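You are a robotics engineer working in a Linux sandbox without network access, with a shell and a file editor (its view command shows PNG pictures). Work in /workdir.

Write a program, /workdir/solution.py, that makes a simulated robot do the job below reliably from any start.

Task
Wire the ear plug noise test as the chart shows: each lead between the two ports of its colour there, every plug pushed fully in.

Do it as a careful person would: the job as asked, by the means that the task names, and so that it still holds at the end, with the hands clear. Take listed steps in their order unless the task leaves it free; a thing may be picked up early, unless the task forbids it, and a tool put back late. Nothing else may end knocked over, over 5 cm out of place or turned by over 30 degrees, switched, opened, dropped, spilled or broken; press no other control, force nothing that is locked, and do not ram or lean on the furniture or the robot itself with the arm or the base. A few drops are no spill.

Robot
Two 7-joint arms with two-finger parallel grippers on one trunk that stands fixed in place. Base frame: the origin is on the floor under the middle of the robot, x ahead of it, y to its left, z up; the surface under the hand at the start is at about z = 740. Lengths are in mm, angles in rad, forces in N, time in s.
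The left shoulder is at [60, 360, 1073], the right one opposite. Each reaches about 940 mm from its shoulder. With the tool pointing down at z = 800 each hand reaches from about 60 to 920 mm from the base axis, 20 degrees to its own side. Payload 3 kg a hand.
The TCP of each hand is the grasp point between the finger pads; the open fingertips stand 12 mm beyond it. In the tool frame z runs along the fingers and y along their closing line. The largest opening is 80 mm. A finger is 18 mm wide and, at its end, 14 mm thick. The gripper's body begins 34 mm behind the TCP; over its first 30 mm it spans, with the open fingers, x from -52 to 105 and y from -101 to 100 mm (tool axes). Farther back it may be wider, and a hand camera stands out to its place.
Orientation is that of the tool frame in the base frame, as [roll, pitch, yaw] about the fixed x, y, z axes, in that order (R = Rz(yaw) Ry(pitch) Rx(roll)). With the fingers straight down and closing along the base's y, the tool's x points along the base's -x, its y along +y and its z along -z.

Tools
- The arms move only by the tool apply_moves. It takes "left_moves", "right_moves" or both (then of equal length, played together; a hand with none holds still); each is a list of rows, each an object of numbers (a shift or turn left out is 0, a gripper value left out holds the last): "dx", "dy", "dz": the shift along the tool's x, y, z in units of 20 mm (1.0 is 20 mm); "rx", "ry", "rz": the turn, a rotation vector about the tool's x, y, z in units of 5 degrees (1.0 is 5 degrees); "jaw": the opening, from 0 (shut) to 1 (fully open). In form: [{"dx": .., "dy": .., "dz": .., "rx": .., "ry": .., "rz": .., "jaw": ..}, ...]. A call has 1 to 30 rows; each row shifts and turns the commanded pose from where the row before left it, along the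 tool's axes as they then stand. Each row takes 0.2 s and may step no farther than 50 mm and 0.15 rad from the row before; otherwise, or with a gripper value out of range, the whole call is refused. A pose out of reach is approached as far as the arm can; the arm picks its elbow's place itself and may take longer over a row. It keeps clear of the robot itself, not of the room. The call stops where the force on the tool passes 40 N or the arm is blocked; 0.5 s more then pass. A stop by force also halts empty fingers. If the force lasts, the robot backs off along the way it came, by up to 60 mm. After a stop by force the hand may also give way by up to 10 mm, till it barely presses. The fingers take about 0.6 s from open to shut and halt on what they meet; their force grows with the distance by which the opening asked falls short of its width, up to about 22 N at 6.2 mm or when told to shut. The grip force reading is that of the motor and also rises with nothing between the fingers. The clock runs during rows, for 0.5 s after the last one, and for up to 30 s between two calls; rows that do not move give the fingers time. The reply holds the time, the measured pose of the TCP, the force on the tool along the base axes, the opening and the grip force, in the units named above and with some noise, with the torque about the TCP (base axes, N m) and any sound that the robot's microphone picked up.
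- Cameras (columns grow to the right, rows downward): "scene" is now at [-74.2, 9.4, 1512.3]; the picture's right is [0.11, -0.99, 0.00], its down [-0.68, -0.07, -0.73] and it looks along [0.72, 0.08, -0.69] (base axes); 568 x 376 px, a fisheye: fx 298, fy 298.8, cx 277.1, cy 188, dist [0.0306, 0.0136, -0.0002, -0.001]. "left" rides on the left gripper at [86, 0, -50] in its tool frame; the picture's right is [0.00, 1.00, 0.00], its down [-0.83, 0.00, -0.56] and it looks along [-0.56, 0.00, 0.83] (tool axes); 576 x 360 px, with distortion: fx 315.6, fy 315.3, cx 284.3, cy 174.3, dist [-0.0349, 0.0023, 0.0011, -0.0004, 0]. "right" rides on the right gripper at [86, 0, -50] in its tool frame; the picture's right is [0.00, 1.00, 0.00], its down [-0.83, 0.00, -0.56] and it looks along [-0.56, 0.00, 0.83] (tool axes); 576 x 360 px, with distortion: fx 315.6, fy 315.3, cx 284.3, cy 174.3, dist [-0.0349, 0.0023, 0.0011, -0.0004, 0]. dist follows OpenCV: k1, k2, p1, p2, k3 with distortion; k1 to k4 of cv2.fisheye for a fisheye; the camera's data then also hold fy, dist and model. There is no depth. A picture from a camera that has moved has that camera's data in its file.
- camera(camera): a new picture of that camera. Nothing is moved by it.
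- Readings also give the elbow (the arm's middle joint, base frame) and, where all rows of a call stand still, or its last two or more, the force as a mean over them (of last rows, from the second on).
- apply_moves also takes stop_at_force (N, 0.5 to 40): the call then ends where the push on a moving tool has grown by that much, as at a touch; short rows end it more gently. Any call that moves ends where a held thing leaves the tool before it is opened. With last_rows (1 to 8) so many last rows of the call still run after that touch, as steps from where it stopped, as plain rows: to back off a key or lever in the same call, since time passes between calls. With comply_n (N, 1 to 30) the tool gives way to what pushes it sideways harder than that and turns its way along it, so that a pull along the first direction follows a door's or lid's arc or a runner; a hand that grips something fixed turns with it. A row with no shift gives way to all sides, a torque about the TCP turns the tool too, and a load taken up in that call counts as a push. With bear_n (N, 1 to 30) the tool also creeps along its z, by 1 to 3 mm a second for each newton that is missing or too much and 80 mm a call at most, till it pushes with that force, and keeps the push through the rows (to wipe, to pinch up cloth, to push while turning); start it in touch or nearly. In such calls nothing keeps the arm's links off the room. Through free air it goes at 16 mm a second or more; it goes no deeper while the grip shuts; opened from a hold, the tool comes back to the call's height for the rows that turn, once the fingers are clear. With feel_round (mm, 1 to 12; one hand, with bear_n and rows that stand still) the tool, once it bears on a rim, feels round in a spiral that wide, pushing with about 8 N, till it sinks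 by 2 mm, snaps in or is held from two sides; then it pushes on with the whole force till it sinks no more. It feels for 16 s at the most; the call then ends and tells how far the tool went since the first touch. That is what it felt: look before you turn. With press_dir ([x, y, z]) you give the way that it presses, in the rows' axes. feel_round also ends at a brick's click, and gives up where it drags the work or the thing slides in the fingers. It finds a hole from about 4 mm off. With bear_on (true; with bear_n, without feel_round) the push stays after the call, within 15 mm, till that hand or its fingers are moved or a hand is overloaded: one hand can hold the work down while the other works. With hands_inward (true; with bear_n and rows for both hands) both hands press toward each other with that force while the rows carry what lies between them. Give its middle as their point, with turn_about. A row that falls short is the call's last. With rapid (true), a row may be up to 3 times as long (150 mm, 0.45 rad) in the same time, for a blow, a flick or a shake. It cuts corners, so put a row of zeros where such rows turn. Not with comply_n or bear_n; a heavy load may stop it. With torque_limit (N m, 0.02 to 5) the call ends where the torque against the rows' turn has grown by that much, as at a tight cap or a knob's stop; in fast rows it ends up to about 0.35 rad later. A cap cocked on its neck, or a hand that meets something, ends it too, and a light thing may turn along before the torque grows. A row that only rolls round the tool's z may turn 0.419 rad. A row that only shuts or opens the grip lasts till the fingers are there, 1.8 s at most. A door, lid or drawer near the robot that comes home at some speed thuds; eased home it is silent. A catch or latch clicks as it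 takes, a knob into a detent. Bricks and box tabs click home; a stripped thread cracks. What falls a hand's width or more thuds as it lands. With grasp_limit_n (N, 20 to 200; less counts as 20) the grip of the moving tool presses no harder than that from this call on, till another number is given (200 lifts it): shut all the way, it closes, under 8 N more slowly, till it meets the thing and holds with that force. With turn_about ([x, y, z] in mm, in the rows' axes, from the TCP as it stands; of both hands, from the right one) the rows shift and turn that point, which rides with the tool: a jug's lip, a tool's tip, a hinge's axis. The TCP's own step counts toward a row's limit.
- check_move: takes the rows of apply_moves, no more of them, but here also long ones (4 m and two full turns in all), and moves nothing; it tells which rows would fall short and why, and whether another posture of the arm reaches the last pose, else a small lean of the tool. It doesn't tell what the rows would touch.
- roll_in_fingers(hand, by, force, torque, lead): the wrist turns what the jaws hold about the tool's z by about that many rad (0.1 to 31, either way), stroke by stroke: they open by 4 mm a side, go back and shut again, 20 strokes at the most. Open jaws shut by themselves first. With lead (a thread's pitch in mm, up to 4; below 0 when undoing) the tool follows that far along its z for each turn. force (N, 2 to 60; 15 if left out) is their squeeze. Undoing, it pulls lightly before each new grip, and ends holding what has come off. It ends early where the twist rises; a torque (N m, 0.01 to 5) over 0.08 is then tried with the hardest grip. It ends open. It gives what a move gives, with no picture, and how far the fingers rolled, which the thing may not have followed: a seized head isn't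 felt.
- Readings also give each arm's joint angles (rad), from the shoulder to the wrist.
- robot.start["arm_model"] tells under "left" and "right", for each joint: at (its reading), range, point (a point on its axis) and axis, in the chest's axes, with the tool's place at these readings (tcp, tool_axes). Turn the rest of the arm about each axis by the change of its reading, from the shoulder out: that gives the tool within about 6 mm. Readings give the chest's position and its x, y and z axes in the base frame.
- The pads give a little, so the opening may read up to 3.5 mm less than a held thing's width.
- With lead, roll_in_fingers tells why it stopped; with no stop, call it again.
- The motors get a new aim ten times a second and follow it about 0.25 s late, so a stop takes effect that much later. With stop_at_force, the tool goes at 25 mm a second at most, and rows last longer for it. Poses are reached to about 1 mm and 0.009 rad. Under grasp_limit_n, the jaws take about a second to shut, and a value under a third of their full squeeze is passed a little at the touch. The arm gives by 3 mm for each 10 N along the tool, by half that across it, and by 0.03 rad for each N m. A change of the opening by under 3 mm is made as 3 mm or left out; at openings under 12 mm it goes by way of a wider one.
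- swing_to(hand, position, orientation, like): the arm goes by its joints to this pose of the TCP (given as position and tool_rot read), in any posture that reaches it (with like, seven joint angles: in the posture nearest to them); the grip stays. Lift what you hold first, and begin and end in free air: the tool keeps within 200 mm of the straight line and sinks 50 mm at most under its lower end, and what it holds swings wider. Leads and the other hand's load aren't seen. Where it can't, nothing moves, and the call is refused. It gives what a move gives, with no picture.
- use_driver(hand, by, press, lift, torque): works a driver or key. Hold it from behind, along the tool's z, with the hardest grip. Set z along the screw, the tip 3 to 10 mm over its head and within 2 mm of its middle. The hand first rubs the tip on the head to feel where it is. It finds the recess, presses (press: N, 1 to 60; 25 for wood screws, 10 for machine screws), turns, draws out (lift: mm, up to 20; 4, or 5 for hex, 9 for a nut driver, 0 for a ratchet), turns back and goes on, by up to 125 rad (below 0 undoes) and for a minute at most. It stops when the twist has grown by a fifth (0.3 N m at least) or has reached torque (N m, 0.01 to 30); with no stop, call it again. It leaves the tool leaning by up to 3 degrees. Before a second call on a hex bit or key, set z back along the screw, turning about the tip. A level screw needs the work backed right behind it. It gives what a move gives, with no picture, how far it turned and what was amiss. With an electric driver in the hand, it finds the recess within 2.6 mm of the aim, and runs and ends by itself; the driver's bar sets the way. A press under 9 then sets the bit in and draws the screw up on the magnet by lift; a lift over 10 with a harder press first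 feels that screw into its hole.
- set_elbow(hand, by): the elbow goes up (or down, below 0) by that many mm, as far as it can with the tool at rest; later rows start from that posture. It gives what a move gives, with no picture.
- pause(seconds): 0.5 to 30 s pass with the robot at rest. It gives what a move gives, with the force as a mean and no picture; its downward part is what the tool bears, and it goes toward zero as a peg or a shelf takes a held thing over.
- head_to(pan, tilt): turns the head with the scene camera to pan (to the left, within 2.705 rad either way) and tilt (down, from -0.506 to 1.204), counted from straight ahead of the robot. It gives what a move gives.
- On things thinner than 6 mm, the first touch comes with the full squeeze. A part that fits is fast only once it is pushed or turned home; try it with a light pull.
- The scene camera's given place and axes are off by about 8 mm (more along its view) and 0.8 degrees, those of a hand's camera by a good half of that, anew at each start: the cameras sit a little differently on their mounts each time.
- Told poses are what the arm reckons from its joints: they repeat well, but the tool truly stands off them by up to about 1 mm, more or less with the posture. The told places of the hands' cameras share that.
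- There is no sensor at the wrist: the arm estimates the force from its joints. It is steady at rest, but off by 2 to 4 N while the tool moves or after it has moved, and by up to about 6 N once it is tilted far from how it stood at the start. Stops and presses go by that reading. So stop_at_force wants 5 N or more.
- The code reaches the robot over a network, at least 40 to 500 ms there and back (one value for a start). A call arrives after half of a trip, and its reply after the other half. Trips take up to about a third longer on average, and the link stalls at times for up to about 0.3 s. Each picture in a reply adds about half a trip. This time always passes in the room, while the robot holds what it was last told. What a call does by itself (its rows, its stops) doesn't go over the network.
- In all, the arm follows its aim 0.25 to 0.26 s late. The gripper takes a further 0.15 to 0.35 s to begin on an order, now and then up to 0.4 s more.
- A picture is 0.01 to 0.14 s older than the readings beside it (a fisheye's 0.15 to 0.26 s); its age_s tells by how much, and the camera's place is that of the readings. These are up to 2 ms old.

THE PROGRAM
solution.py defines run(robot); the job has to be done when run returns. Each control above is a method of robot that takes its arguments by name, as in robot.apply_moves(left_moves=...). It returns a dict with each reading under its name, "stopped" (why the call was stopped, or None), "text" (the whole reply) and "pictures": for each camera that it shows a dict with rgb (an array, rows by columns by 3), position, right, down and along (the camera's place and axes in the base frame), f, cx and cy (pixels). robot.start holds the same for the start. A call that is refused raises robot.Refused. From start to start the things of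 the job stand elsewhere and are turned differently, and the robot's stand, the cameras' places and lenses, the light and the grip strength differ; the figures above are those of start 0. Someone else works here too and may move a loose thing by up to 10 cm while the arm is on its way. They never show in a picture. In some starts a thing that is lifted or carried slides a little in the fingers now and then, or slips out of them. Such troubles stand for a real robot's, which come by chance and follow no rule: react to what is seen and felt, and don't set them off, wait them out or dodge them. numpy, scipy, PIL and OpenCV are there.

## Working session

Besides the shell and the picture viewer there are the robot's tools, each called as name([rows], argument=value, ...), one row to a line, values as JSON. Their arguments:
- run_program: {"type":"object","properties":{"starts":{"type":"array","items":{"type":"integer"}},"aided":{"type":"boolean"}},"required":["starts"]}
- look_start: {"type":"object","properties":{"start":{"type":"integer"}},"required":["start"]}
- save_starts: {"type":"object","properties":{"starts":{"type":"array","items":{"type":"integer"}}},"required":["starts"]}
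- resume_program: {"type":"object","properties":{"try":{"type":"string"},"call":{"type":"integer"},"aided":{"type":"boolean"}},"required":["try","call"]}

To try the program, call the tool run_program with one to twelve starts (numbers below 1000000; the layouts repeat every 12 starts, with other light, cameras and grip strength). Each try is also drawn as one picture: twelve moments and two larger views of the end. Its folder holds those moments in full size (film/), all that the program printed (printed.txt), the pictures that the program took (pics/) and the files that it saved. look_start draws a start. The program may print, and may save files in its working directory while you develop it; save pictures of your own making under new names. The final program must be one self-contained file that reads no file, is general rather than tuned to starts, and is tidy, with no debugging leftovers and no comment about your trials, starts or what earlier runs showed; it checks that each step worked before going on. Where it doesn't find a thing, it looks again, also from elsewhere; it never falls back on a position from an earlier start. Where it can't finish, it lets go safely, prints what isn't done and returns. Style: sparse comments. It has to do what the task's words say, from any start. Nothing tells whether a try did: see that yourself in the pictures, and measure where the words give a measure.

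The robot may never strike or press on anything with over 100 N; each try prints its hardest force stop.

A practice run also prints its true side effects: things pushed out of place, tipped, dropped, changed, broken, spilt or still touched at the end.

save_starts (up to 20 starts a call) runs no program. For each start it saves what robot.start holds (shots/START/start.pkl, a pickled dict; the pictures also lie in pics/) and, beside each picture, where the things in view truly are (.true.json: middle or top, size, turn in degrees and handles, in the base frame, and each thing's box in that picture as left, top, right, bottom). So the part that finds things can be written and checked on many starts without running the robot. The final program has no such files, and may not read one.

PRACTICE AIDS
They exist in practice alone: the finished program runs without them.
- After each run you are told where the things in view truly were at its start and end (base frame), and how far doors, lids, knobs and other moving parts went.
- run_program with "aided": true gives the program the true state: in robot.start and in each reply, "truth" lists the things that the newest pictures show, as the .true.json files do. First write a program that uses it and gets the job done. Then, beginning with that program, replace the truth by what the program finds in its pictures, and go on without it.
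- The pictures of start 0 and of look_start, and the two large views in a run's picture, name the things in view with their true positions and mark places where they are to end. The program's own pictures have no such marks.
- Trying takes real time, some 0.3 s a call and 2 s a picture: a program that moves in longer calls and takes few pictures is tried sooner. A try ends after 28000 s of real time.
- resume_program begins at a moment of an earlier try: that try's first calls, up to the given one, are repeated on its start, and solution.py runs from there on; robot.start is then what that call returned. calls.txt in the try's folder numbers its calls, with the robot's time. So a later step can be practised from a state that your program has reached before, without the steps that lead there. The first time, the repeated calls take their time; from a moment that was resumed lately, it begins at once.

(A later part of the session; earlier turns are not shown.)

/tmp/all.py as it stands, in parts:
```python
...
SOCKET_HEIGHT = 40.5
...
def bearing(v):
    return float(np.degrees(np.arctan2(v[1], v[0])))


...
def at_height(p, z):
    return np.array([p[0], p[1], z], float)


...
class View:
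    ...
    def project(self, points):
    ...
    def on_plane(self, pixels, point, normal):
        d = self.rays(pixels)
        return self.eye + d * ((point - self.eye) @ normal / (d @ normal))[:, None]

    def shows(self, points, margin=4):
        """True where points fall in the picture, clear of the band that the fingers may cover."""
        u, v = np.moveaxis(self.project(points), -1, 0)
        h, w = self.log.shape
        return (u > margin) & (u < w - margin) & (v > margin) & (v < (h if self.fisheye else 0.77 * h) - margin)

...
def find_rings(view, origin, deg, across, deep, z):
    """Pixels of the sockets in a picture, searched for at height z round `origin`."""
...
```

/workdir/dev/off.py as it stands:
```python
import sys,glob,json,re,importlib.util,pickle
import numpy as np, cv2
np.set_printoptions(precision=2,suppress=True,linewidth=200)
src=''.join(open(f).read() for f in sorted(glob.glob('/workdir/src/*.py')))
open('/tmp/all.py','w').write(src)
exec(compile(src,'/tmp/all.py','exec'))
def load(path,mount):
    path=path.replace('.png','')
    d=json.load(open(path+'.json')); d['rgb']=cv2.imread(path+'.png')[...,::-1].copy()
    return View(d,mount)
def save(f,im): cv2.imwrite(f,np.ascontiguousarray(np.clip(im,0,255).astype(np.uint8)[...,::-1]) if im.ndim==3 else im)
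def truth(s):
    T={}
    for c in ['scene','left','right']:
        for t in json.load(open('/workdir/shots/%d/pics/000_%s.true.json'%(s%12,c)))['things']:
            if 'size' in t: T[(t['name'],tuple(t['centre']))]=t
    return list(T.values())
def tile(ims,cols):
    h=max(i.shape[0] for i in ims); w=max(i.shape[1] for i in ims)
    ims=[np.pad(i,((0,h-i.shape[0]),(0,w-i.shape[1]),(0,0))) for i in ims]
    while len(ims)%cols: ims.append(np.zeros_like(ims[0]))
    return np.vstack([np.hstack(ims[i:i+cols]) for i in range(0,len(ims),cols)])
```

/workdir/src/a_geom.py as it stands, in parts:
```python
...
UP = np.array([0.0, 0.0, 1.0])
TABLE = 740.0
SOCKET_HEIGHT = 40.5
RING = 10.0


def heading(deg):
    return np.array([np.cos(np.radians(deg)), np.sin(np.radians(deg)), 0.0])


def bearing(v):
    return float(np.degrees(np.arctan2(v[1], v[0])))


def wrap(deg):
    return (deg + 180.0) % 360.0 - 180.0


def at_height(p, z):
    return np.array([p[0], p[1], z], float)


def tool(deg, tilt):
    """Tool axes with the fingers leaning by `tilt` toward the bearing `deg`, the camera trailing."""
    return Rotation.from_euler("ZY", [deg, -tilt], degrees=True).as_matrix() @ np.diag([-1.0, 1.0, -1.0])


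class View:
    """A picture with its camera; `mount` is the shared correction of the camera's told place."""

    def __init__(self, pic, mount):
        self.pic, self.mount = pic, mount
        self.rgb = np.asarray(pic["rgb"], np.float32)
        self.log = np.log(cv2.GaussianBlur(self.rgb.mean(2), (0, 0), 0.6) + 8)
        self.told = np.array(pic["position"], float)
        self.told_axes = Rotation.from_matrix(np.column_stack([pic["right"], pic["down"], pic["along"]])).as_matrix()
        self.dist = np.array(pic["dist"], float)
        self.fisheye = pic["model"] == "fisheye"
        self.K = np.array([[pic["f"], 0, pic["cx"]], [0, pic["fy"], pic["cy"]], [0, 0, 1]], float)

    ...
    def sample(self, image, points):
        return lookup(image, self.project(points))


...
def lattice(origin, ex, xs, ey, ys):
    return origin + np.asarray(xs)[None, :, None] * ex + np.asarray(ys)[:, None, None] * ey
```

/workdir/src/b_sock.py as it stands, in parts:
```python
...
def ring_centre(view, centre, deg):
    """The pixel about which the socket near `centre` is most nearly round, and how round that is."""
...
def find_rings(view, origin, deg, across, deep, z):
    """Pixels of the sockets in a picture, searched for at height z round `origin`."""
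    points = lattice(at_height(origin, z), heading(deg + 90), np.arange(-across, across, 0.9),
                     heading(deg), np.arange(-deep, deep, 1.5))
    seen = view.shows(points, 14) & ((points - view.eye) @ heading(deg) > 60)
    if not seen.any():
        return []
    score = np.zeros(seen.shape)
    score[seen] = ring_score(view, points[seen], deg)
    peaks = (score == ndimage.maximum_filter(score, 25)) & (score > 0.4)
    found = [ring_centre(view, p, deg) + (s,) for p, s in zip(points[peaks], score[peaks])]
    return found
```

View /workdir/dev/m1.png

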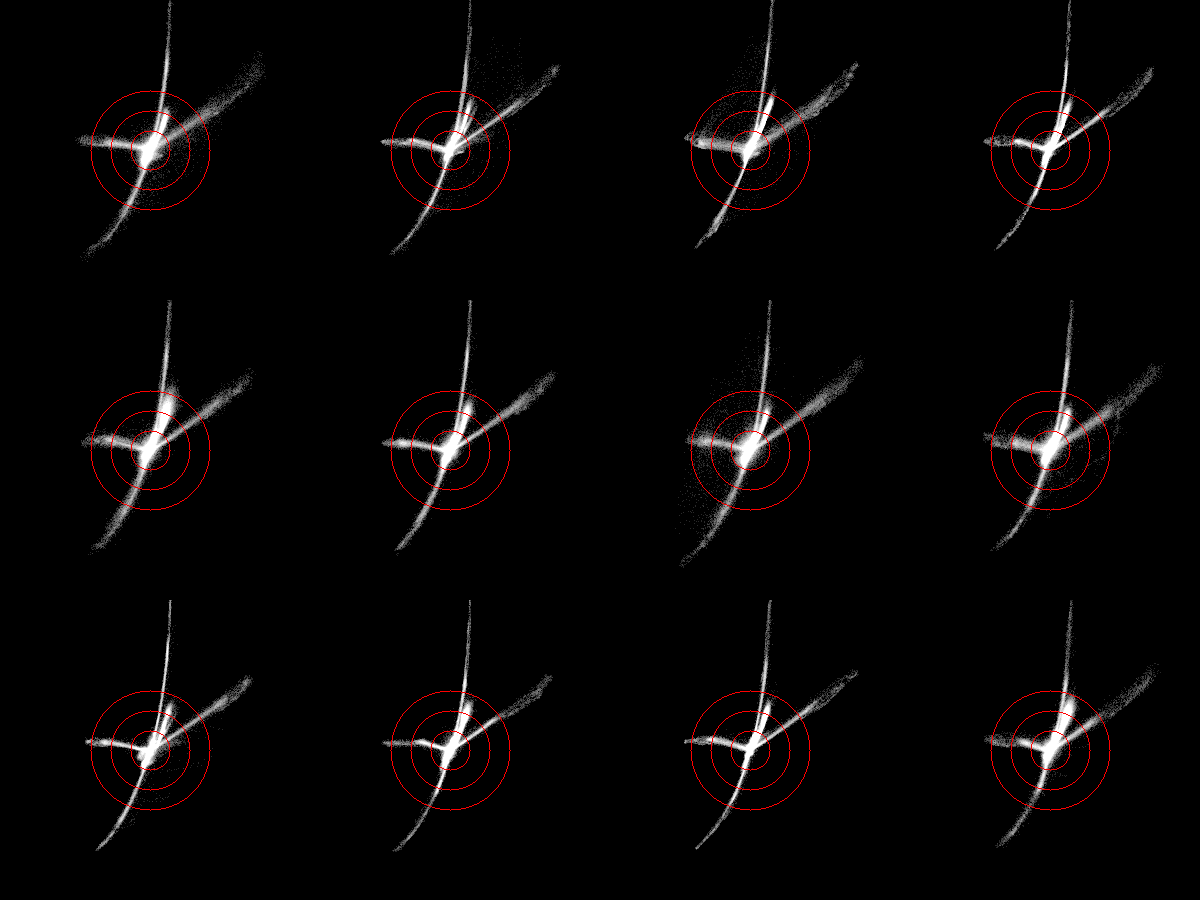

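View /workdir/dev/m2.png

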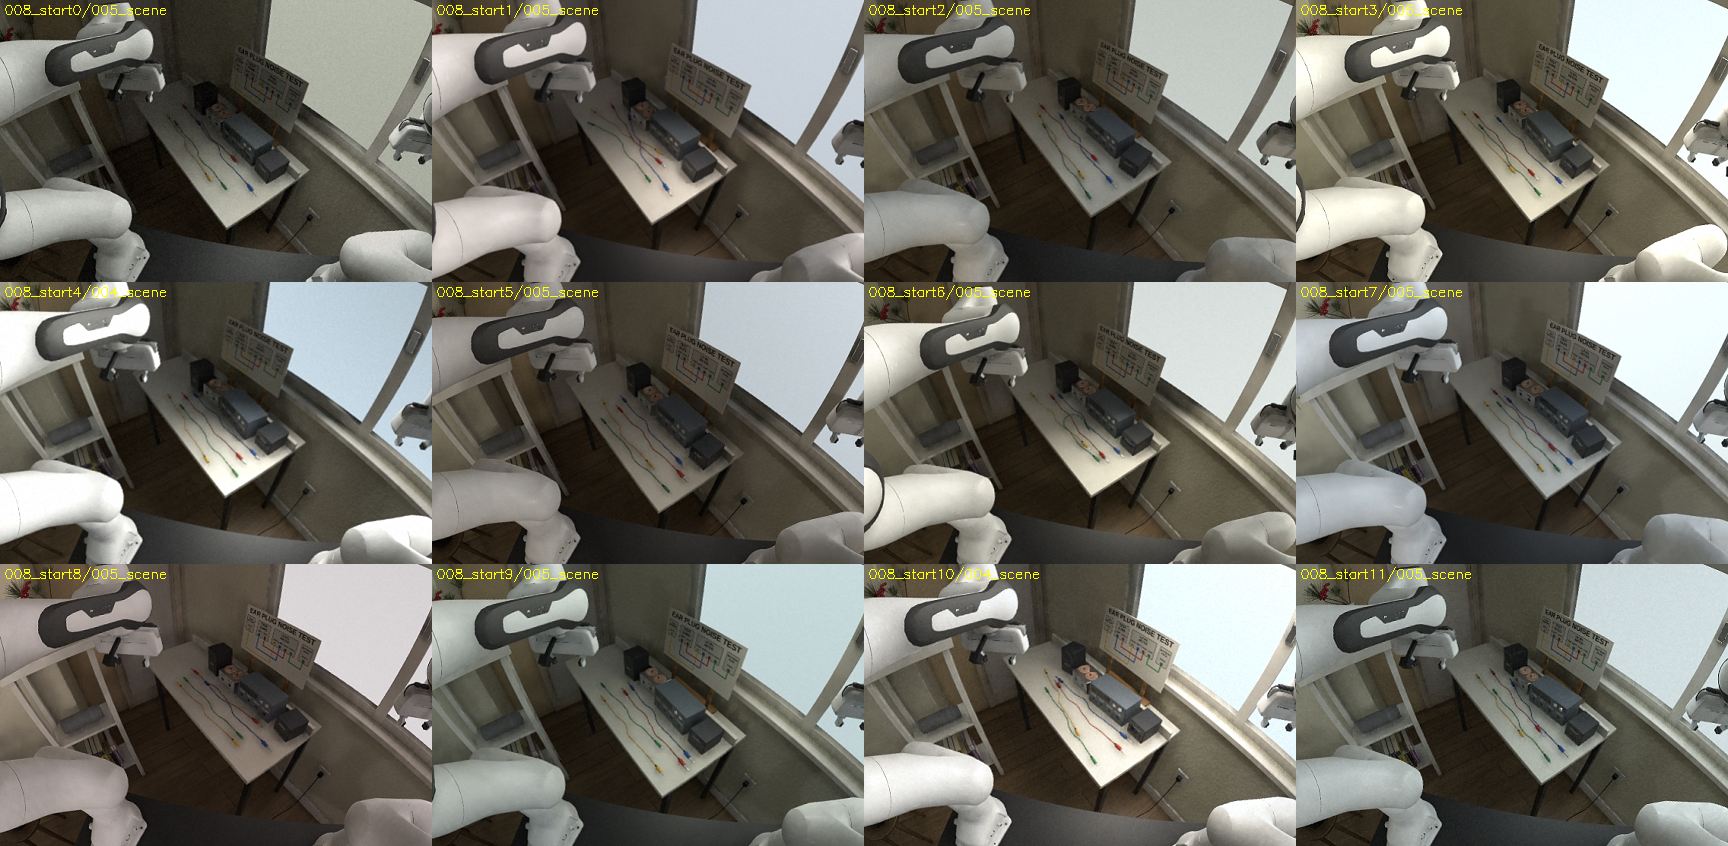

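```bash
cd /workdir; python3 - <<'EOF'
s=open('src/a_geom.py').read()
s=s.replace('''RING = 10.0
''','''RING = 10.0
BODY = 30.0
RELIEF = 10.0
CABLE_RADIUS = 2.2
CABLE_LENGTH = 390.0

Kind = namedtuple("Kind", "radius pin")
JACK, MINI, POWER = Kind(7.5, 30.0), Kind(6.0, 14.0), Kind(6.0, 10.0)

# Name, width, depth, height and sockets (name, place to the left of the middle, plug), from left to right.
DEVICES = (
    ("speaker", 90, 100, 153, (("INPUT", 0, MINI),)),
    ("test ears", 130, 100, 94, (("LEFT", 30, JACK), ("RIGHT", -30, JACK))),
    ("level meter", 220, 108, 118, (("TONE", 78, MINI), ("LEFT", 26, JACK), ("RIGHT", -26, JACK), ("POWER", -78, POWER))),
    ("battery pack", 90, 110, 88, (("POWER", 0, POWER),)),
)

# Hue, hue tolerance (degrees) and full strength in log chroma.
PIGMENTS = {"red": (35, 18, 1.3), "yellow": (84, 11, 1.6), "green": (172, 28, 0.62), "blue": (243, 22, 1.1)}
''')
s=s.replace('''        self.told = np.array''','''        self.chroma = chroma(self.rgb)
        self.told = np.array''')
s=s.replace('''class View:''','''def chroma(rgb):
    """Colour without brightness, taking the lighter half of the picture as grey."""
    r, g, b = np.moveaxis(np.log(cv2.GaussianBlur(rgb, (0, 0), 0.7) + 4), -1, 0)
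    c = np.dstack([0.866 * (r - g), (r + g) / 2 - b])
    return c - np.median(c[g >= np.median(g)], 0)


def stand_out(c, width):
    """Chroma less that of the surroundings, so that only narrow things keep theirs."""
    coded = np.clip(c * 100 + 128, 0, 255).astype(np.uint8)
    return c - (np.dstack([cv2.medianBlur(coded[..., i].copy(), width) for i in (0, 1)]) - 127.5) / 100


def tint(c, colour):
    """How strongly the chroma `c` shows a colour: about 1 on it, 0.3 at its edge."""
    hue, tolerance, full = PIGMENTS[colour]
    off = np.abs(wrap(np.degrees(np.arctan2(c[..., 1], c[..., 0])) - hue))
    return (np.hypot(c[..., 0], c[..., 1]) / full * np.clip(3 - 2 * off / tolerance, 0, 1)).astype(np.float32)


class View:''')
s=s.replace('''def heading(deg):
    return np.array([np.cos(np.radians(deg)), np.sin(np.radians(deg)), 0.0])
''','''def heading(deg):
    a = np.radians(deg)
    return np.stack([np.cos(a), np.sin(a), np.zeros_like(a)], -1)
''')
s=s.replace('''    return Rotation.from_euler("ZY", [deg, -tilt], degrees=True).as_matrix() @ np.diag([-1.0, 1.0, -1.0])''','''    angles = np.stack(np.broadcast_arrays(deg, np.negative(tilt)), -1)
    return Rotation.from_euler("ZY", angles, degrees=True).as_matrix() @ np.diag([-1.0, 1.0, -1.0])''')
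open('src/a_geom.py','w').write(s)
s=open('src/b_sock.py').read()
s=s.replace('''    found = [ring_centre(view, p, deg) + (s,) for p, s in zip(points[peaks], score[peaks])]
    return found
''','''    return [ring_centre(view, p, deg) + (s,) for p, s in zip(points[peaks], score[peaks])]
''')
open('src/b_sock.py','w').write(s)
EOF
cat > dev/t3.py <<'EOF'
exec(open('/workdir/dev/off.py').read())
out=[]
for s in range(12):
    v=load(sorted(glob.glob('runs/008_start%d/pics/*_scene.png'%s))[-1],np.zeros(6))
    pts=lattice(UP*(TABLE+4),heading(0),np.arange(200,1000,2.),heading(90),np.arange(700,-700,-2.))
    c=stand_out(v.sample(v.chroma,pts),21)
    T={k:tint(c,k) for k in PIGMENTS}
    im=v.sample(v.rgb,pts)*.6
    for k,col in zip(T,[(255,0,0),(255,255,0),(0,255,0),(0,80,255)]): im[T[k]>0.13]=col
    out.append(im[50:450])
save('dev/m1.png',tile(out,4))
EOF
python3 dev/t3.py
```

```text
(no output)
```

View /workdir/dev/m1.png

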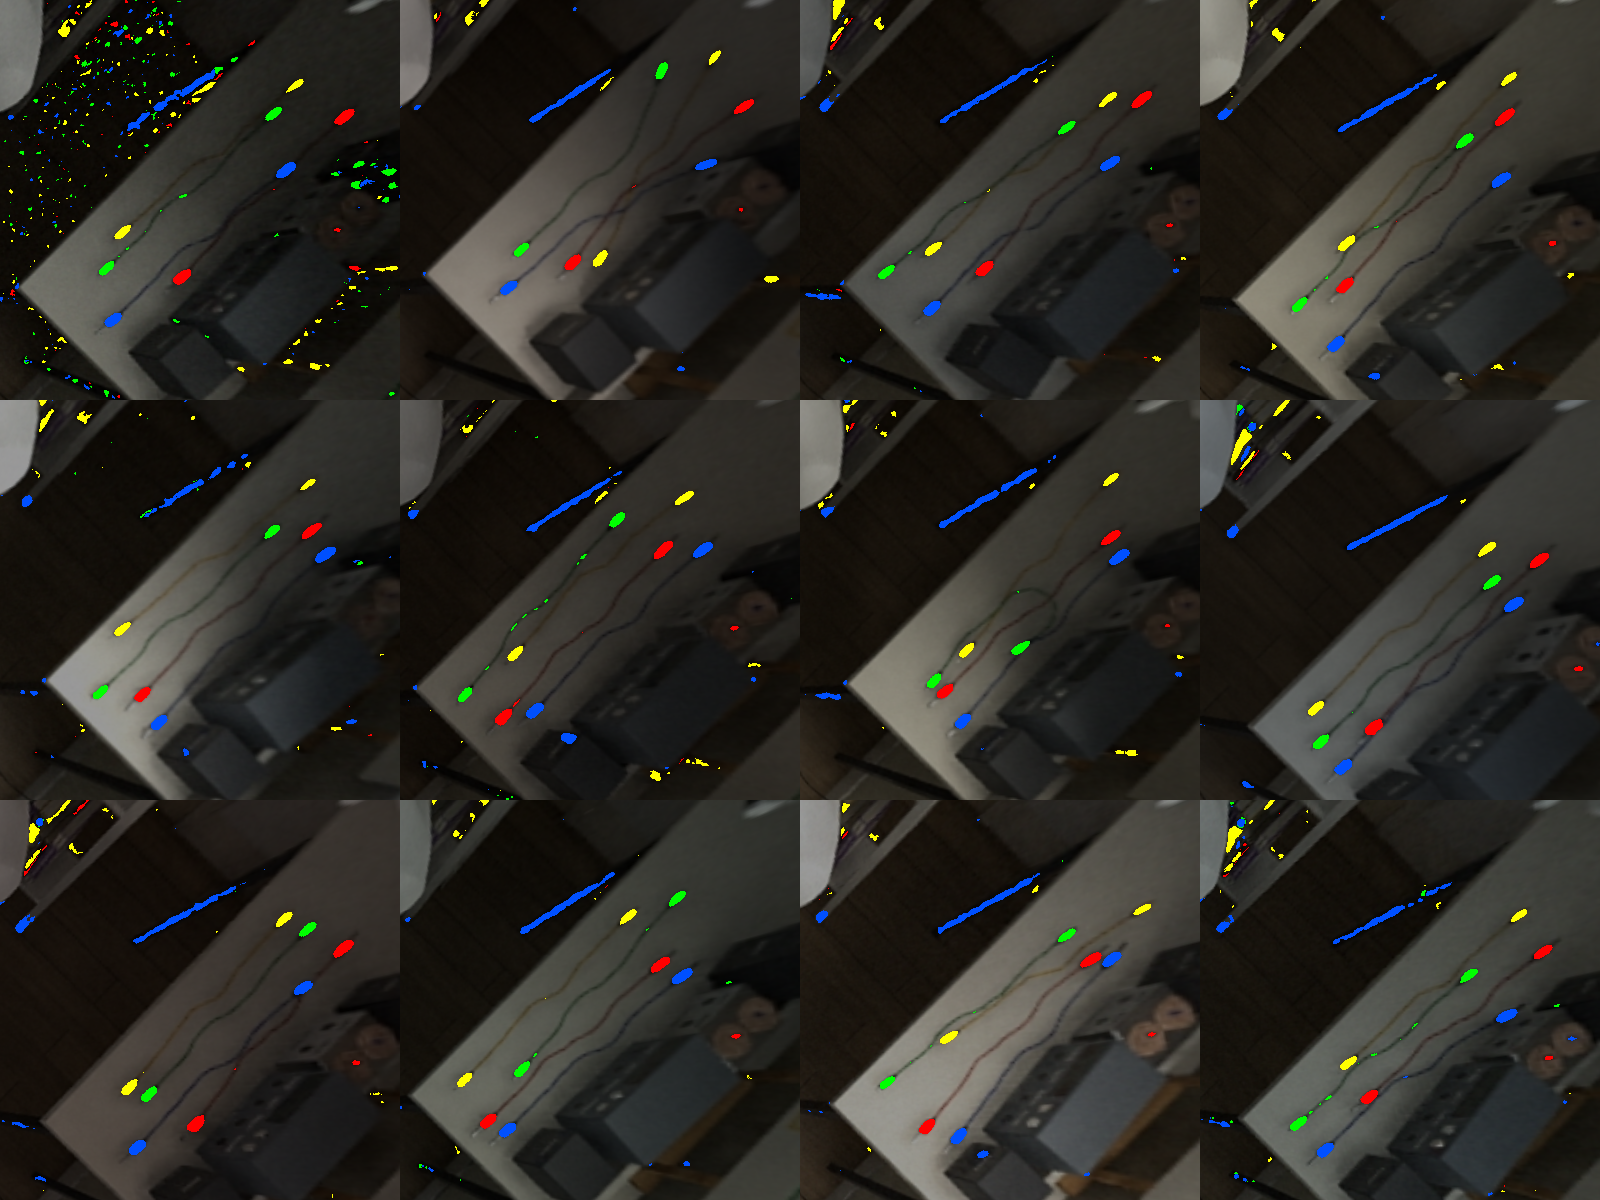

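```bash
cd /workdir; cat > src/c_row.py <<'EOF'


def peaks(image, spacing, least):
    """Rows and columns of the local maxima, strongest first."""
    rows, cols = np.nonzero((image == ndimage.maximum_filter(image, spacing)) & (image > least))
    order = np.argsort(-image[rows, cols])
    return rows[order], cols[order]


def rough_layout(view):
    """Middle of the leads and the bearing across them, away from the robot, from a head picture."""
    points = lattice(UP * (TABLE + 6), heading(0), np.arange(150, 1100, 2.0), heading(90), np.arange(-900, 900, 2.0))
    c = cv2.GaussianBlur(view.sample(view.chroma, points), (0, 0), 2.0)
    narrow, found = stand_out(c, 21), []
    for colour in PIGMENTS:
        strength = np.minimum(tint(narrow, colour), tint(c, colour)) * view.shows(points)
        rows, cols = peaks(strength, 15, 0.12)
        found += [(colour, points[r, k], strength[r, k]) for r, k in zip(rows[:5], cols[:5])]
    if len(found) < 5:
        return None

    def best_near(middle):
        near = [f for f in found if np.linalg.norm(f[1] - middle) < 400]
        return [f for colour in PIGMENTS for f in [g for g in near if g[0] == colour][:2]]

    chosen = max((best_near((a[1] + b[1]) / 2) for a in found for b in found), key=lambda c: sum(f[2] for f in c))
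    if len(chosen) < 5:
        return None
    spots = np.array([f[1] for f in chosen])
    middle = spots.mean(0)
    across = np.linalg.svd(spots[:, :2] - middle[:2])[2][1]
    return at_height(middle, TABLE), bearing(across * np.sign(across @ middle[:2]))
EOF
cat > dev/t3.py <<'EOF'
exec(open('/workdir/dev/off.py').read())
import time
for s in range(12):
    v=load(sorted(glob.glob('runs/008_start%d/pics/*_scene.png'%s))[-1],np.zeros(6))
    t=time.time(); r=rough_layout(v)
    P=np.array([t['centre'] for t in truth(s) if 'plug' in t['name']])
    m=np.array([t for t in truth(s) if t['name']=='level meter'][0]['centre'])
    print(s,r[0]-P.mean(0),len(P),round(r[1],1),(r[0]-m)@heading(45),(r[0]-m)@heading(135),time.time()-t)
EOF
python3 dev/t3.py
```

```text
0 [-49.25  10.88  -6.5 ] 8 -48.0 101.29304640497291 197.81312203693668 0.21916770935058594
1 [-63.    15.75  -6.5 ] 8 -19.1 95.45941546018389 211.4249275747777 0.18806242942810059
2 [-71.62  30.38  -6.5 ] 8 -52.3 64.70027047856908 243.9518395093589 0.18882441520690918
3 [-76.32   6.82  -6.57] 7 -18.3 88.74190103891169 229.80970388562795 0.18831610679626465
4 [-60.38  39.62  -6.5 ] 8 -32.0 49.320697987761676 228.92582040914476 0.18724822998046875
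5 [-42.75  25.62  -6.5 ] 8 -20.3 54.09366876077087 230.87036405740776 0.18909788131713867
6 [-65.25  28.12  -6.62] 8 0.7 33.94112549695427 217.08178182427008 0.18824505805969238
7 [18.38 -8.38 -6.5 ] 8 -46.3 64.87704717386572 156.44737533752365 0.191070556640625
8 [-39.36 -10.11  -6.57] 7 -43.0 111.89964812277114 180.48900589786626 0.18954682350158691
9 [-43.62  18.88  -6.5 ] 8 -25.9 45.96194077712558 200.8183258569795 0.1857755184173584
10 [ 9.25  1.38 -6.5 ] 8 -47.7 96.16652224137046 146.37110370561535 0.22594213485717773
11 [-18.25   5.12  -6.5 ] 8 -49.2 87.85801756242851 166.3468702741353 0.25777530670166016
```

```bash
cd /workdir; cat > dev/t3.py <<'EOF'
exec(open('/workdir/dev/off.py').read())
for s in range(12):
    view=load(sorted(glob.glob('runs/008_start%d/pics/*_scene.png'%s))[-1],np.zeros(6))
    points = lattice(UP * (TABLE + 6), heading(0), np.arange(150, 1100, 2.0), heading(90), np.arange(-900, 900, 2.0))
    c = cv2.GaussianBlur(view.sample(view.chroma, points), (0, 0), 2.0)
    narrow=stand_out(c,21); L=view.sample(view.rgb.mean(2),points); Lb=cv2.medianBlur(L.astype(np.uint8),21)
    o=''
    for colour in PIGMENTS:
        st = np.minimum(tint(narrow, colour), tint(c, colour)) * view.shows(points)
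        r,k=peaks(st,15,0.12)
        o+=' |'+colour[0]+' '+' '.join('(%d,%d %.2f L%d)'%(*points[a,b,:2],st[a,b],Lb[a,b]) for a,b in zip(r[:3],k[:3]))
    print(s,o)
EOF
python3 dev/t3.py
```

```text
0  |r (560,46 0.53 L68) (884,366 0.44 L33) (386,610 0.22 L20) |y (442,136 0.36 L121) (306,630 0.28 L22) (328,536 0.26 L20) |g (408,62 0.45 L141) (740,370 0.40 L40) (974,258 0.35 L6) |b (424,-38 0.57 L132) (772,262 0.46 L32) (972,264 0.12 L7)
1  |r (544,76 0.49 L121) (886,388 0.31 L50) (276,566 0.18 L40) |y (598,84 0.29 L87) (322,658 0.22 L30) (936,42 0.21 L24) |g (440,102 0.37 L158) (720,458 0.31 L61) (1018,-282 0.22 L62) |b (416,26 0.48 L168) (810,272 0.35 L42)
2  |r (566,64 0.52 L83) (882,402 0.38 L54) (264,512 0.21 L39) |y (274,588 0.43 L47) (462,102 0.34 L102) (350,656 0.23 L30) |g (372,58 0.46 L113) (730,346 0.30 L65) |b (462,-14 0.53 L103) (814,272 0.41 L56)
3  |r (488,30 0.55 L150) (810,368 0.38 L78) (902,114 0.15 L66) |y (488,112 0.33 L129) (340,628 0.25 L42) (814,442 0.21 L86) |g (396,-8 0.44 L181) (726,318 0.38 L79) (1098,-260 0.24 L64) |b (470,-86 0.55 L146) (796,240 0.40 L69) (550,-150 0.18 L46)
4  |r (484,14 0.44 L182) (818,338 0.33 L55) |y (440,142 0.29 L191) (284,606 0.26 L61) (358,674 0.17 L37) |g (398,16 0.38 L219) (742,338 0.34 L70) (914,274 0.16 L9) |b (516,-42 0.44 L146) (846,290 0.42 L35) (570,-104 0.14 L51)
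5  |r (404,-34 0.57 L87) (728,304 0.47 L60) (864,144 0.15 L47) |y (426,92 0.42 L92) (314,636 0.30 L28) (708,-148 0.24 L26) |g (328,12 0.51 L111) (632,360 0.43 L70) (1064,-232 0.34 L52) |b (470,-18 0.57 L81) (802,300 0.46 L51) (536,-76 0.31 L25)
6  |r (488,18 0.49 L141) (820,326 0.37 L58) (302,548 0.23 L32) |y (530,100 0.32 L116) (342,630 0.24 L28) (820,442 0.21 L71) |g (466,40 0.43 L145) (634,102 0.39 L78) |b (522,-42 0.47 L129) (834,286 0.40 L47)
7  |r (546,-52 0.51 L89) (872,278 0.36 L62) (308,492 0.18 L38) |y (286,520 0.37 L50) (430,-14 0.34 L135) (774,304 0.25 L88) |g (440,-82 0.50 L134) (784,238 0.32 L79) (278,586 0.19 L78) |b (484,-132 0.52 L125) (824,192 0.44 L61) (280,576 0.20 L61)
8  |r (590,-46 0.54 L52) (886,306 0.45 L61) (286,506 0.19 L37) |y (456,26 0.40 L95) (264,534 0.36 L56) (768,364 0.25 L77) |g (496,12 0.48 L91) (814,342 0.33 L75) |b (474,-92 0.55 L87) (800,222 0.42 L56)
9  |r (374,-40 0.51 L123) (718,272 0.43 L76) (868,128 0.14 L71) |y (328,42 0.37 L144) (298,628 0.30 L38) (654,368 0.27 L93) |g (442,62 0.44 L130) (748,402 0.33 L77) (1026,-266 0.33 L81) |b (414,-58 0.52 L112) (762,248 0.43 L66)
10  |r (452,-52 0.49 L198) (780,282 0.42 L95) (288,532 0.18 L64) |y (492,124 0.34 L177) (882,382 0.20 L118) (338,628 0.18 L54) |g (368,34 0.39 L217) (730,328 0.31 L140) (1098,-278 0.23 L126) |b (514,-72 0.44 L135) (818,282 0.38 L94) (562,-108 0.22 L49)
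11  |r (536,8 0.51 L99) (882,296 0.34 L77) (290,508 0.16 L36) |y (264,530 0.46 L55) (492,74 0.33 L129) (836,370 0.22 L98) |g (392,-48 0.50 L149) (738,252 0.40 L104) (1040,-270 0.15 L93) |b (448,-98 0.55 L133) (808,168 0.49 L52) (278,556 0.16 L40)
```

```bash
cd /workdir; cat > src/c_row.py <<'EOF'


def peaks(image, spacing, least):
    """Rows and columns of the local maxima, strongest first."""
    rows, cols = np.nonzero((image == ndimage.maximum_filter(image, spacing)) & (image > least))
    order = np.argsort(-image[rows, cols])
    return rows[order], cols[order]


def rough_layout(view):
    """Middle of the leads and the bearing across them, away from the robot, from a head picture."""
    points = lattice(UP * (TABLE + 6), heading(0), np.arange(150, 1100, 2.0), heading(90), np.arange(-900, 900, 2.0))
    c = cv2.GaussianBlur(view.sample(view.chroma, points), (0, 0), 2.0)
    narrow, pairs = stand_out(c, 21), []
    for colour in PIGMENTS:
        strength = np.minimum(tint(narrow, colour), tint(c, colour)) * view.shows(points)
        rows, cols = peaks(strength, 15, 0.12)
        spots = list(zip(points[rows[:4], cols[:4]], strength[rows[:4], cols[:4]]))
        ends = [(min(sa, sb), a, b) for i, (a, sa) in enumerate(spots) for b, sb in spots[:i]
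                if 250 < np.linalg.norm(a - b) < 520]
        if ends:
            pairs.append(max(ends, key=lambda e: e[0])[1:])
    if len(pairs) < 2:
        return None
    pairs = np.array(pairs)
    middles, spans = pairs.mean(1), pairs[:, 0] - pairs[:, 1]
    spans /= np.linalg.norm(spans, axis=1, keepdims=True)
    alike = (np.abs(spans @ spans.T) > 0.8) & (np.linalg.norm(middles[:, None] - middles, axis=2) < 230)
    group = alike[alike.sum(1).argmax()]
    if group.sum() < 2:
        return None
    middle, across = middles[group].mean(0), np.linalg.svd(spans[group, :2])[2][1]
    return at_height(middle, TABLE), bearing(across * np.sign(across @ middle[:2]))
EOF
cat > dev/t3.py <<'EOF'
exec(open('/workdir/dev/off.py').read())
import time
for s in range(12):
    v=load(sorted(glob.glob('runs/008_start%d/pics/*_scene.png'%s))[-1],np.zeros(6))
    t=time.time(); r=rough_layout(v)
    m=np.array([t for t in truth(s) if t['name']=='level meter'][0]['centre'])
    print(s,round(r[1],1),round((r[0]-m)@heading(45)),round((r[0]-m)@heading(135)))
EOF
python3 dev/t3.py
```

```text
0 -47.2 117 126
1 -47.9 100 154
2 -48.7 97 180
3 -44.7 114 171
4 -45.9 59 143
5 -43.7 51 160
6 -43.7 101 158
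7 -46.3 65 156
8 -43.2 112 180
9 -45.9 54 146
10 -48.1 96 146
11 -50.9 60 149
```

```bash
cd /workdir; cat >> src/c_row.py <<'EOF'


def gather(sightings):
    """Groups (view, pixel) sightings by socket; gives each group with its place."""
    groups = []
    for view, pixel in sightings:
        place = view.on_plane(pixel, UP * (TABLE + SOCKET_HEIGHT), UP)[0]
        gaps = [np.linalg.norm(np.mean(g[1], 0) - place) for g in groups]
        if not gaps or min(gaps) > 25:
            groups.append(([], []))
            gaps.append(0)
        seen, places = groups[int(np.argmin(gaps))]
        seen.append((view, pixel))
        places.append(place)
    return [(seen, np.mean(places, 0)) for seen, places in groups if len(seen) > 1]


def adjust(groups, mount=None):
    """Places of the sockets that best explain the sightings; refines the camera's `mount` too, if given."""
    free = 0 if mount is None else 6

    def errors(x):
        if free:
            mount[:] = x[:6]
        places = x[free:].reshape(-1, 3)
        pixels = [view.project(place) - pixel for (seen, _), place in zip(groups, places) for view, pixel in seen]
        priors = [(places[:, 2] - TABLE - SOCKET_HEIGHT) / 1.5, x[:free] / np.repeat([12, 0.02], 3)[:free]]
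        return np.concatenate(pixels + priors)

    start = np.concatenate(([mount] if free else []) + [place for _, place in groups])
    best = least_squares(errors, start, loss="soft_l1", f_scale=0.6, x_scale="jac").x
    errors(best)
    return best[free:].reshape(-1, 3)


def face_bearing(views, middle, width, guess):
    """The bearing into a device's face at which its print agrees best between the views."""
    views = [v for v in views if v.shows(middle, 20)]
    xs, zs = np.arange(4 - width / 2, width / 2 - 4, 0.6), np.arange(-35, 30, 0.6)

    def agreement(deg):
        points = lattice(middle, heading(deg + 90), xs, UP, zs)
        prints = []
        for view in views:
            patch = view.sample(view.log, points)
            patch = cv2.GaussianBlur(patch, (0, 0), 1.0) - cv2.GaussianBlur(patch, (0, 0), 3.5)
            patch = np.tanh(patch / 0.06) * view.shows(points)
            prints.append(patch.ravel() / (np.linalg.norm(patch) + 1e-9))
        return np.sum(np.sum(prints, 0) ** 2)

    for step in (3.0, 0.5):
        tries = guess + step * np.arange(-7, 8)
        guess = tries[np.argmax([agreement(deg) for deg in tries])]
    return guess
EOF
cat > dev/t4.py <<'EOF'
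exec(open('/workdir/dev/off.py').read())
import time
def alltruth(s):
    T={t['name']:t for t in truth(s)}
    return T
for s in range(12):
    fs=sorted(glob.glob('runs/008_start%d/pics/*_left.png'%s))[1:]
    T=alltruth(s); m=np.array(T['level meter']['centre']); mount=np.zeros(6)
    t0=time.time()
    V=[load(f,mount) for f in fs]; S=[]
    for k in [4,5,6,7,8,9,0,1,2]:
        v=V[k]
        S+=[(v,px) for px,l,sc in find_rings(v,m+heading(45)*80+heading(135)*50,-45,400,90,TABLE+SOCKET_HEIGHT) if l>0.85 and sc>0.72]
    t1=time.time()
    for it in range(2):
        G=gather(S); P=adjust(G,mount)
    o=np.argsort(-(P@heading(45))); P=P[o]; G=[G[i] for i in o]
    res=np.array([v.project(p)-px for (seen,_),p in zip(G,P) for v,px in seen])
    t2=time.time()
    print(s,len(P),[len(g[0]) for g in G],'mount',mount[:3],np.degrees(mount[3:]),'rms',res.std().round(2),'z',P[:,2]-780.5)
    if len(P)==8:
        i=0; line=''
        for name,w,d,h,so in DEVICES:
            p=P[i:i+len(so)]; i+=len(so)
            g=bearing(p[0]-p[-1])-90 if len(so)>1 else -45
            b=face_bearing(V[4:],p.mean(0),w,g)
            tr=[t for n,t in T.items() if name.split()[-1].rstrip('s') in n and 'plug' not in n]
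            line+='  %s %.1f %.1f (%s) span %.1f'%(name,g,b,tr[0]['yaw']+90 if tr else '?',np.linalg.norm(p[0]-p[-1]))
            if tr: line+=' off %s'%np.round([(p.mean(0)-tr[0]['centre'])@heading(b+a) for a in (90,180)],1)
        print('   ',line,'t %.1f %.1f %.1f'%(t1-t0,t2-t1,time.time()-t2))
    np.save('dev/mount%d.npy'%s,mount); np.save('dev/ports%d.npy'%s,P)
EOF
python3 dev/t4.py
```

```text
0 8 [2, 5, 6, 4, 5, 5, 5, 3] mount [-2.02  1.59 10.32] [-0.39 -0.3  -0.02] rms 0.14 z [-0.08  0.01 -0.02 -0.07 -0.05  0.02  0.03  0.05]
      speaker -45.0 -46.0 (?) span 0.0  test ears -45.0 -45.0 (?) span 60.0  level meter -45.1 -45.1 (-45.0) span 156.0 off [ 0.  52.5]  battery pack -45.0 -48.0 (-48.0) span 0.0 off [ 1.1 54.6] t 1.1 0.5 0.4
1 8 [2, 3, 6, 3, 5, 5, 4, 3] mount [ 2.74  2.51 -5.15] [-0.45  0.21 -0.6 ] rms 0.17 z [-0.05  0.01 -0.01 -0.06 -0.05 -0.07 -0.05  0.18]
      speaker -45.0 -49.0 (?) span 0.0  test ears -44.2 -44.2 (?) span 59.9  level meter -44.9 -44.4 (-45.0) span 155.8 off [ 1.7 53.4]  battery pack -45.0 -48.0 (-49.0) span 0.0 off [ 2.3 55.1] t 0.9 0.4 0.6
2 7 [3, 5, 7, 6, 6, 5, 5] mount [-0.43 -0.75 -5.07] [-0.06 -0.01  0.43] rms 0.23 z [ 0.17 -0.19 -0.32 -0.3  -0.15 -0.07 -0.18]
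3 8 [2, 3, 4, 3, 3, 3, 3, 3] mount [-5.8   2.53  2.23] [-0.07 -0.01 -0.07] rms 0.14 z [ 0.14  0.1   0.09 -0.1  -0.04 -0.03 -0.08 -0.11]
      speaker -45.0 -51.0 (?) span 0.0  test ears -49.2 -49.2 (-49.0) span 60.0 off [-0.6 49.9]  level meter -50.6 -50.6 (-51.0) span 155.9 off [-0.8 53.4]  battery pack -45.0 -44.5 (-45.0) span 0.0 off [ 0.1 55.2] t 0.9 0.3 0.6
4 8 [3, 6, 7, 4, 6, 5, 5, 3] mount [ 2.37 -3.96 -5.47] [-0.44  0.2  -0.35] rms 0.28 z [-0.08  0.02 -0.04 -0.13 -0.08 -0.12 -0.13 -0.04]
      speaker -45.0 -46.0 (?) span 0.0  test ears -43.8 -43.8 (?) span 60.1  level meter -50.6 -50.1 (-51.0) span 156.3 off [ 2.4 52.3]  battery pack -45.0 -44.5 (-45.0) span 0.0 off [ 1.8 52.9] t 1.1 0.4 0.5
5 8 [4, 4, 5, 3, 7, 5, 5, 4] mount [-2.28  0.68 -5.97] [ 0.22  0.66 -0.34] rms 0.17 z [-0.1  -0.09 -0.03 -0.15 -0.11  0.01 -0.05 -0.04]
      speaker -45.0 -46.0 (?) span 0.0  test ears -48.9 -48.4 (?) span 59.9  level meter -45.0 -45.0 (-45.0) span 156.0 off [ 0.3 54.4]  battery pack -45.0 -40.0 (-40.0) span 0.0 off [ 0.2 55.3] t 1.2 0.4 0.5
6 8 [2, 5, 7, 6, 7, 5, 5, 4] mount [ 1.59 -1.49 -3.66] [-0.52  0.23 -0.  ] rms 0.25 z [-0.09 -0.19 -0.3  -0.45 -0.25  0.07 -0.06 -0.27]
      speaker -45.0 -47.5 (?) span 0.0  test ears -44.7 -44.7 (?) span 59.9  level meter -45.1 -45.1 (-45.0) span 156.0 off [ 1.8 55.3]  battery pack -45.0 -44.5 (-45.0) span 0.0 off [ 2.8 56.1] t 1.3 0.5 0.5
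7 8 [2, 3, 4, 4, 5, 3, 3, 2] mount [4.95 5.37 2.19] [-0.23  0.07  0.03] rms 0.18 z [ 0.1   0.05  0.05 -0.02 -0.12 -0.18 -0.16  0.02]
      speaker -45.0 -41.0 (?) span 0.0  test ears -37.5 -37.5 (?) span 59.9  level meter -44.9 -44.9 (-45.0) span 156.2 off [ 1.5 52.5]  battery pack -45.0 -53.0 (-54.0) span 0.0 off [ 2.8 54.3] t 1.1 0.4 0.6
8 8 [3, 5, 6, 3, 6, 5, 5, 3] mount [-1.13  2.31 -5.6 ] [-0.98  0.57 -0.24] rms 0.21 z [ 0.07  0.03  0.06  0.06  0.03 -0.    0.03  0.11]
      speaker -45.0 -48.0 (?) span 0.0  test ears -46.2 -46.2 (?) span 60.1  level meter -45.0 -44.5 (-45.0) span 156.0 off [-1.2 53. ]  battery pack -45.0 -53.0 (-53.0) span 0.0 off [-1.6 55. ] t 1.0 0.4 0.7
9 8 [2, 3, 4, 3, 3, 3, 3, 3] mount [1.23 1.   0.02] [-0.28  0.05 -0.01] rms 0.31 z [ 0.11  0.02 -0.05  0.   -0.    0.05  0.03 -0.18]
      speaker -45.0 -39.5 (?) span 0.0  test ears -44.9 -44.4 (?) span 59.7  level meter -47.4 -47.4 (-48.0) span 156.0 off [-0.9 54.3]  battery pack -45.0 -43.5 (-45.0) span 0.0 off [-0.8 54.9] t 0.9 0.2 0.5
10 7 [5, 6, 3, 5, 3, 4, 3] mount [-1.11  5.03  0.76] [-0.25  0.1  -0.15] rms 0.13 z [ 0.29  0.14 -0.12 -0.14 -0.07 -0.12 -0.3 ]
11 8 [2, 3, 4, 3, 4, 3, 3, 3] mount [2.19 0.21 1.53] [-0.03 -0.38 -0.24] rms 0.14 z [ 0.07  0.04  0.02 -0.07  0.02  0.03 -0.01 -0.09]
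      speaker -45.0 -45.0 (?) span 0.0  test ears -48.9 -48.9 (-49.0) span 59.9 off [ 2.5 49.7]  level meter -39.4 -38.9 (-39.0) span 156.2 off [ 1.6 52.7]  battery pack -45.0 -42.5 (-43.0) span 0.0 off [ 2.4 54. ] t 1.1 0.2 0.6
```

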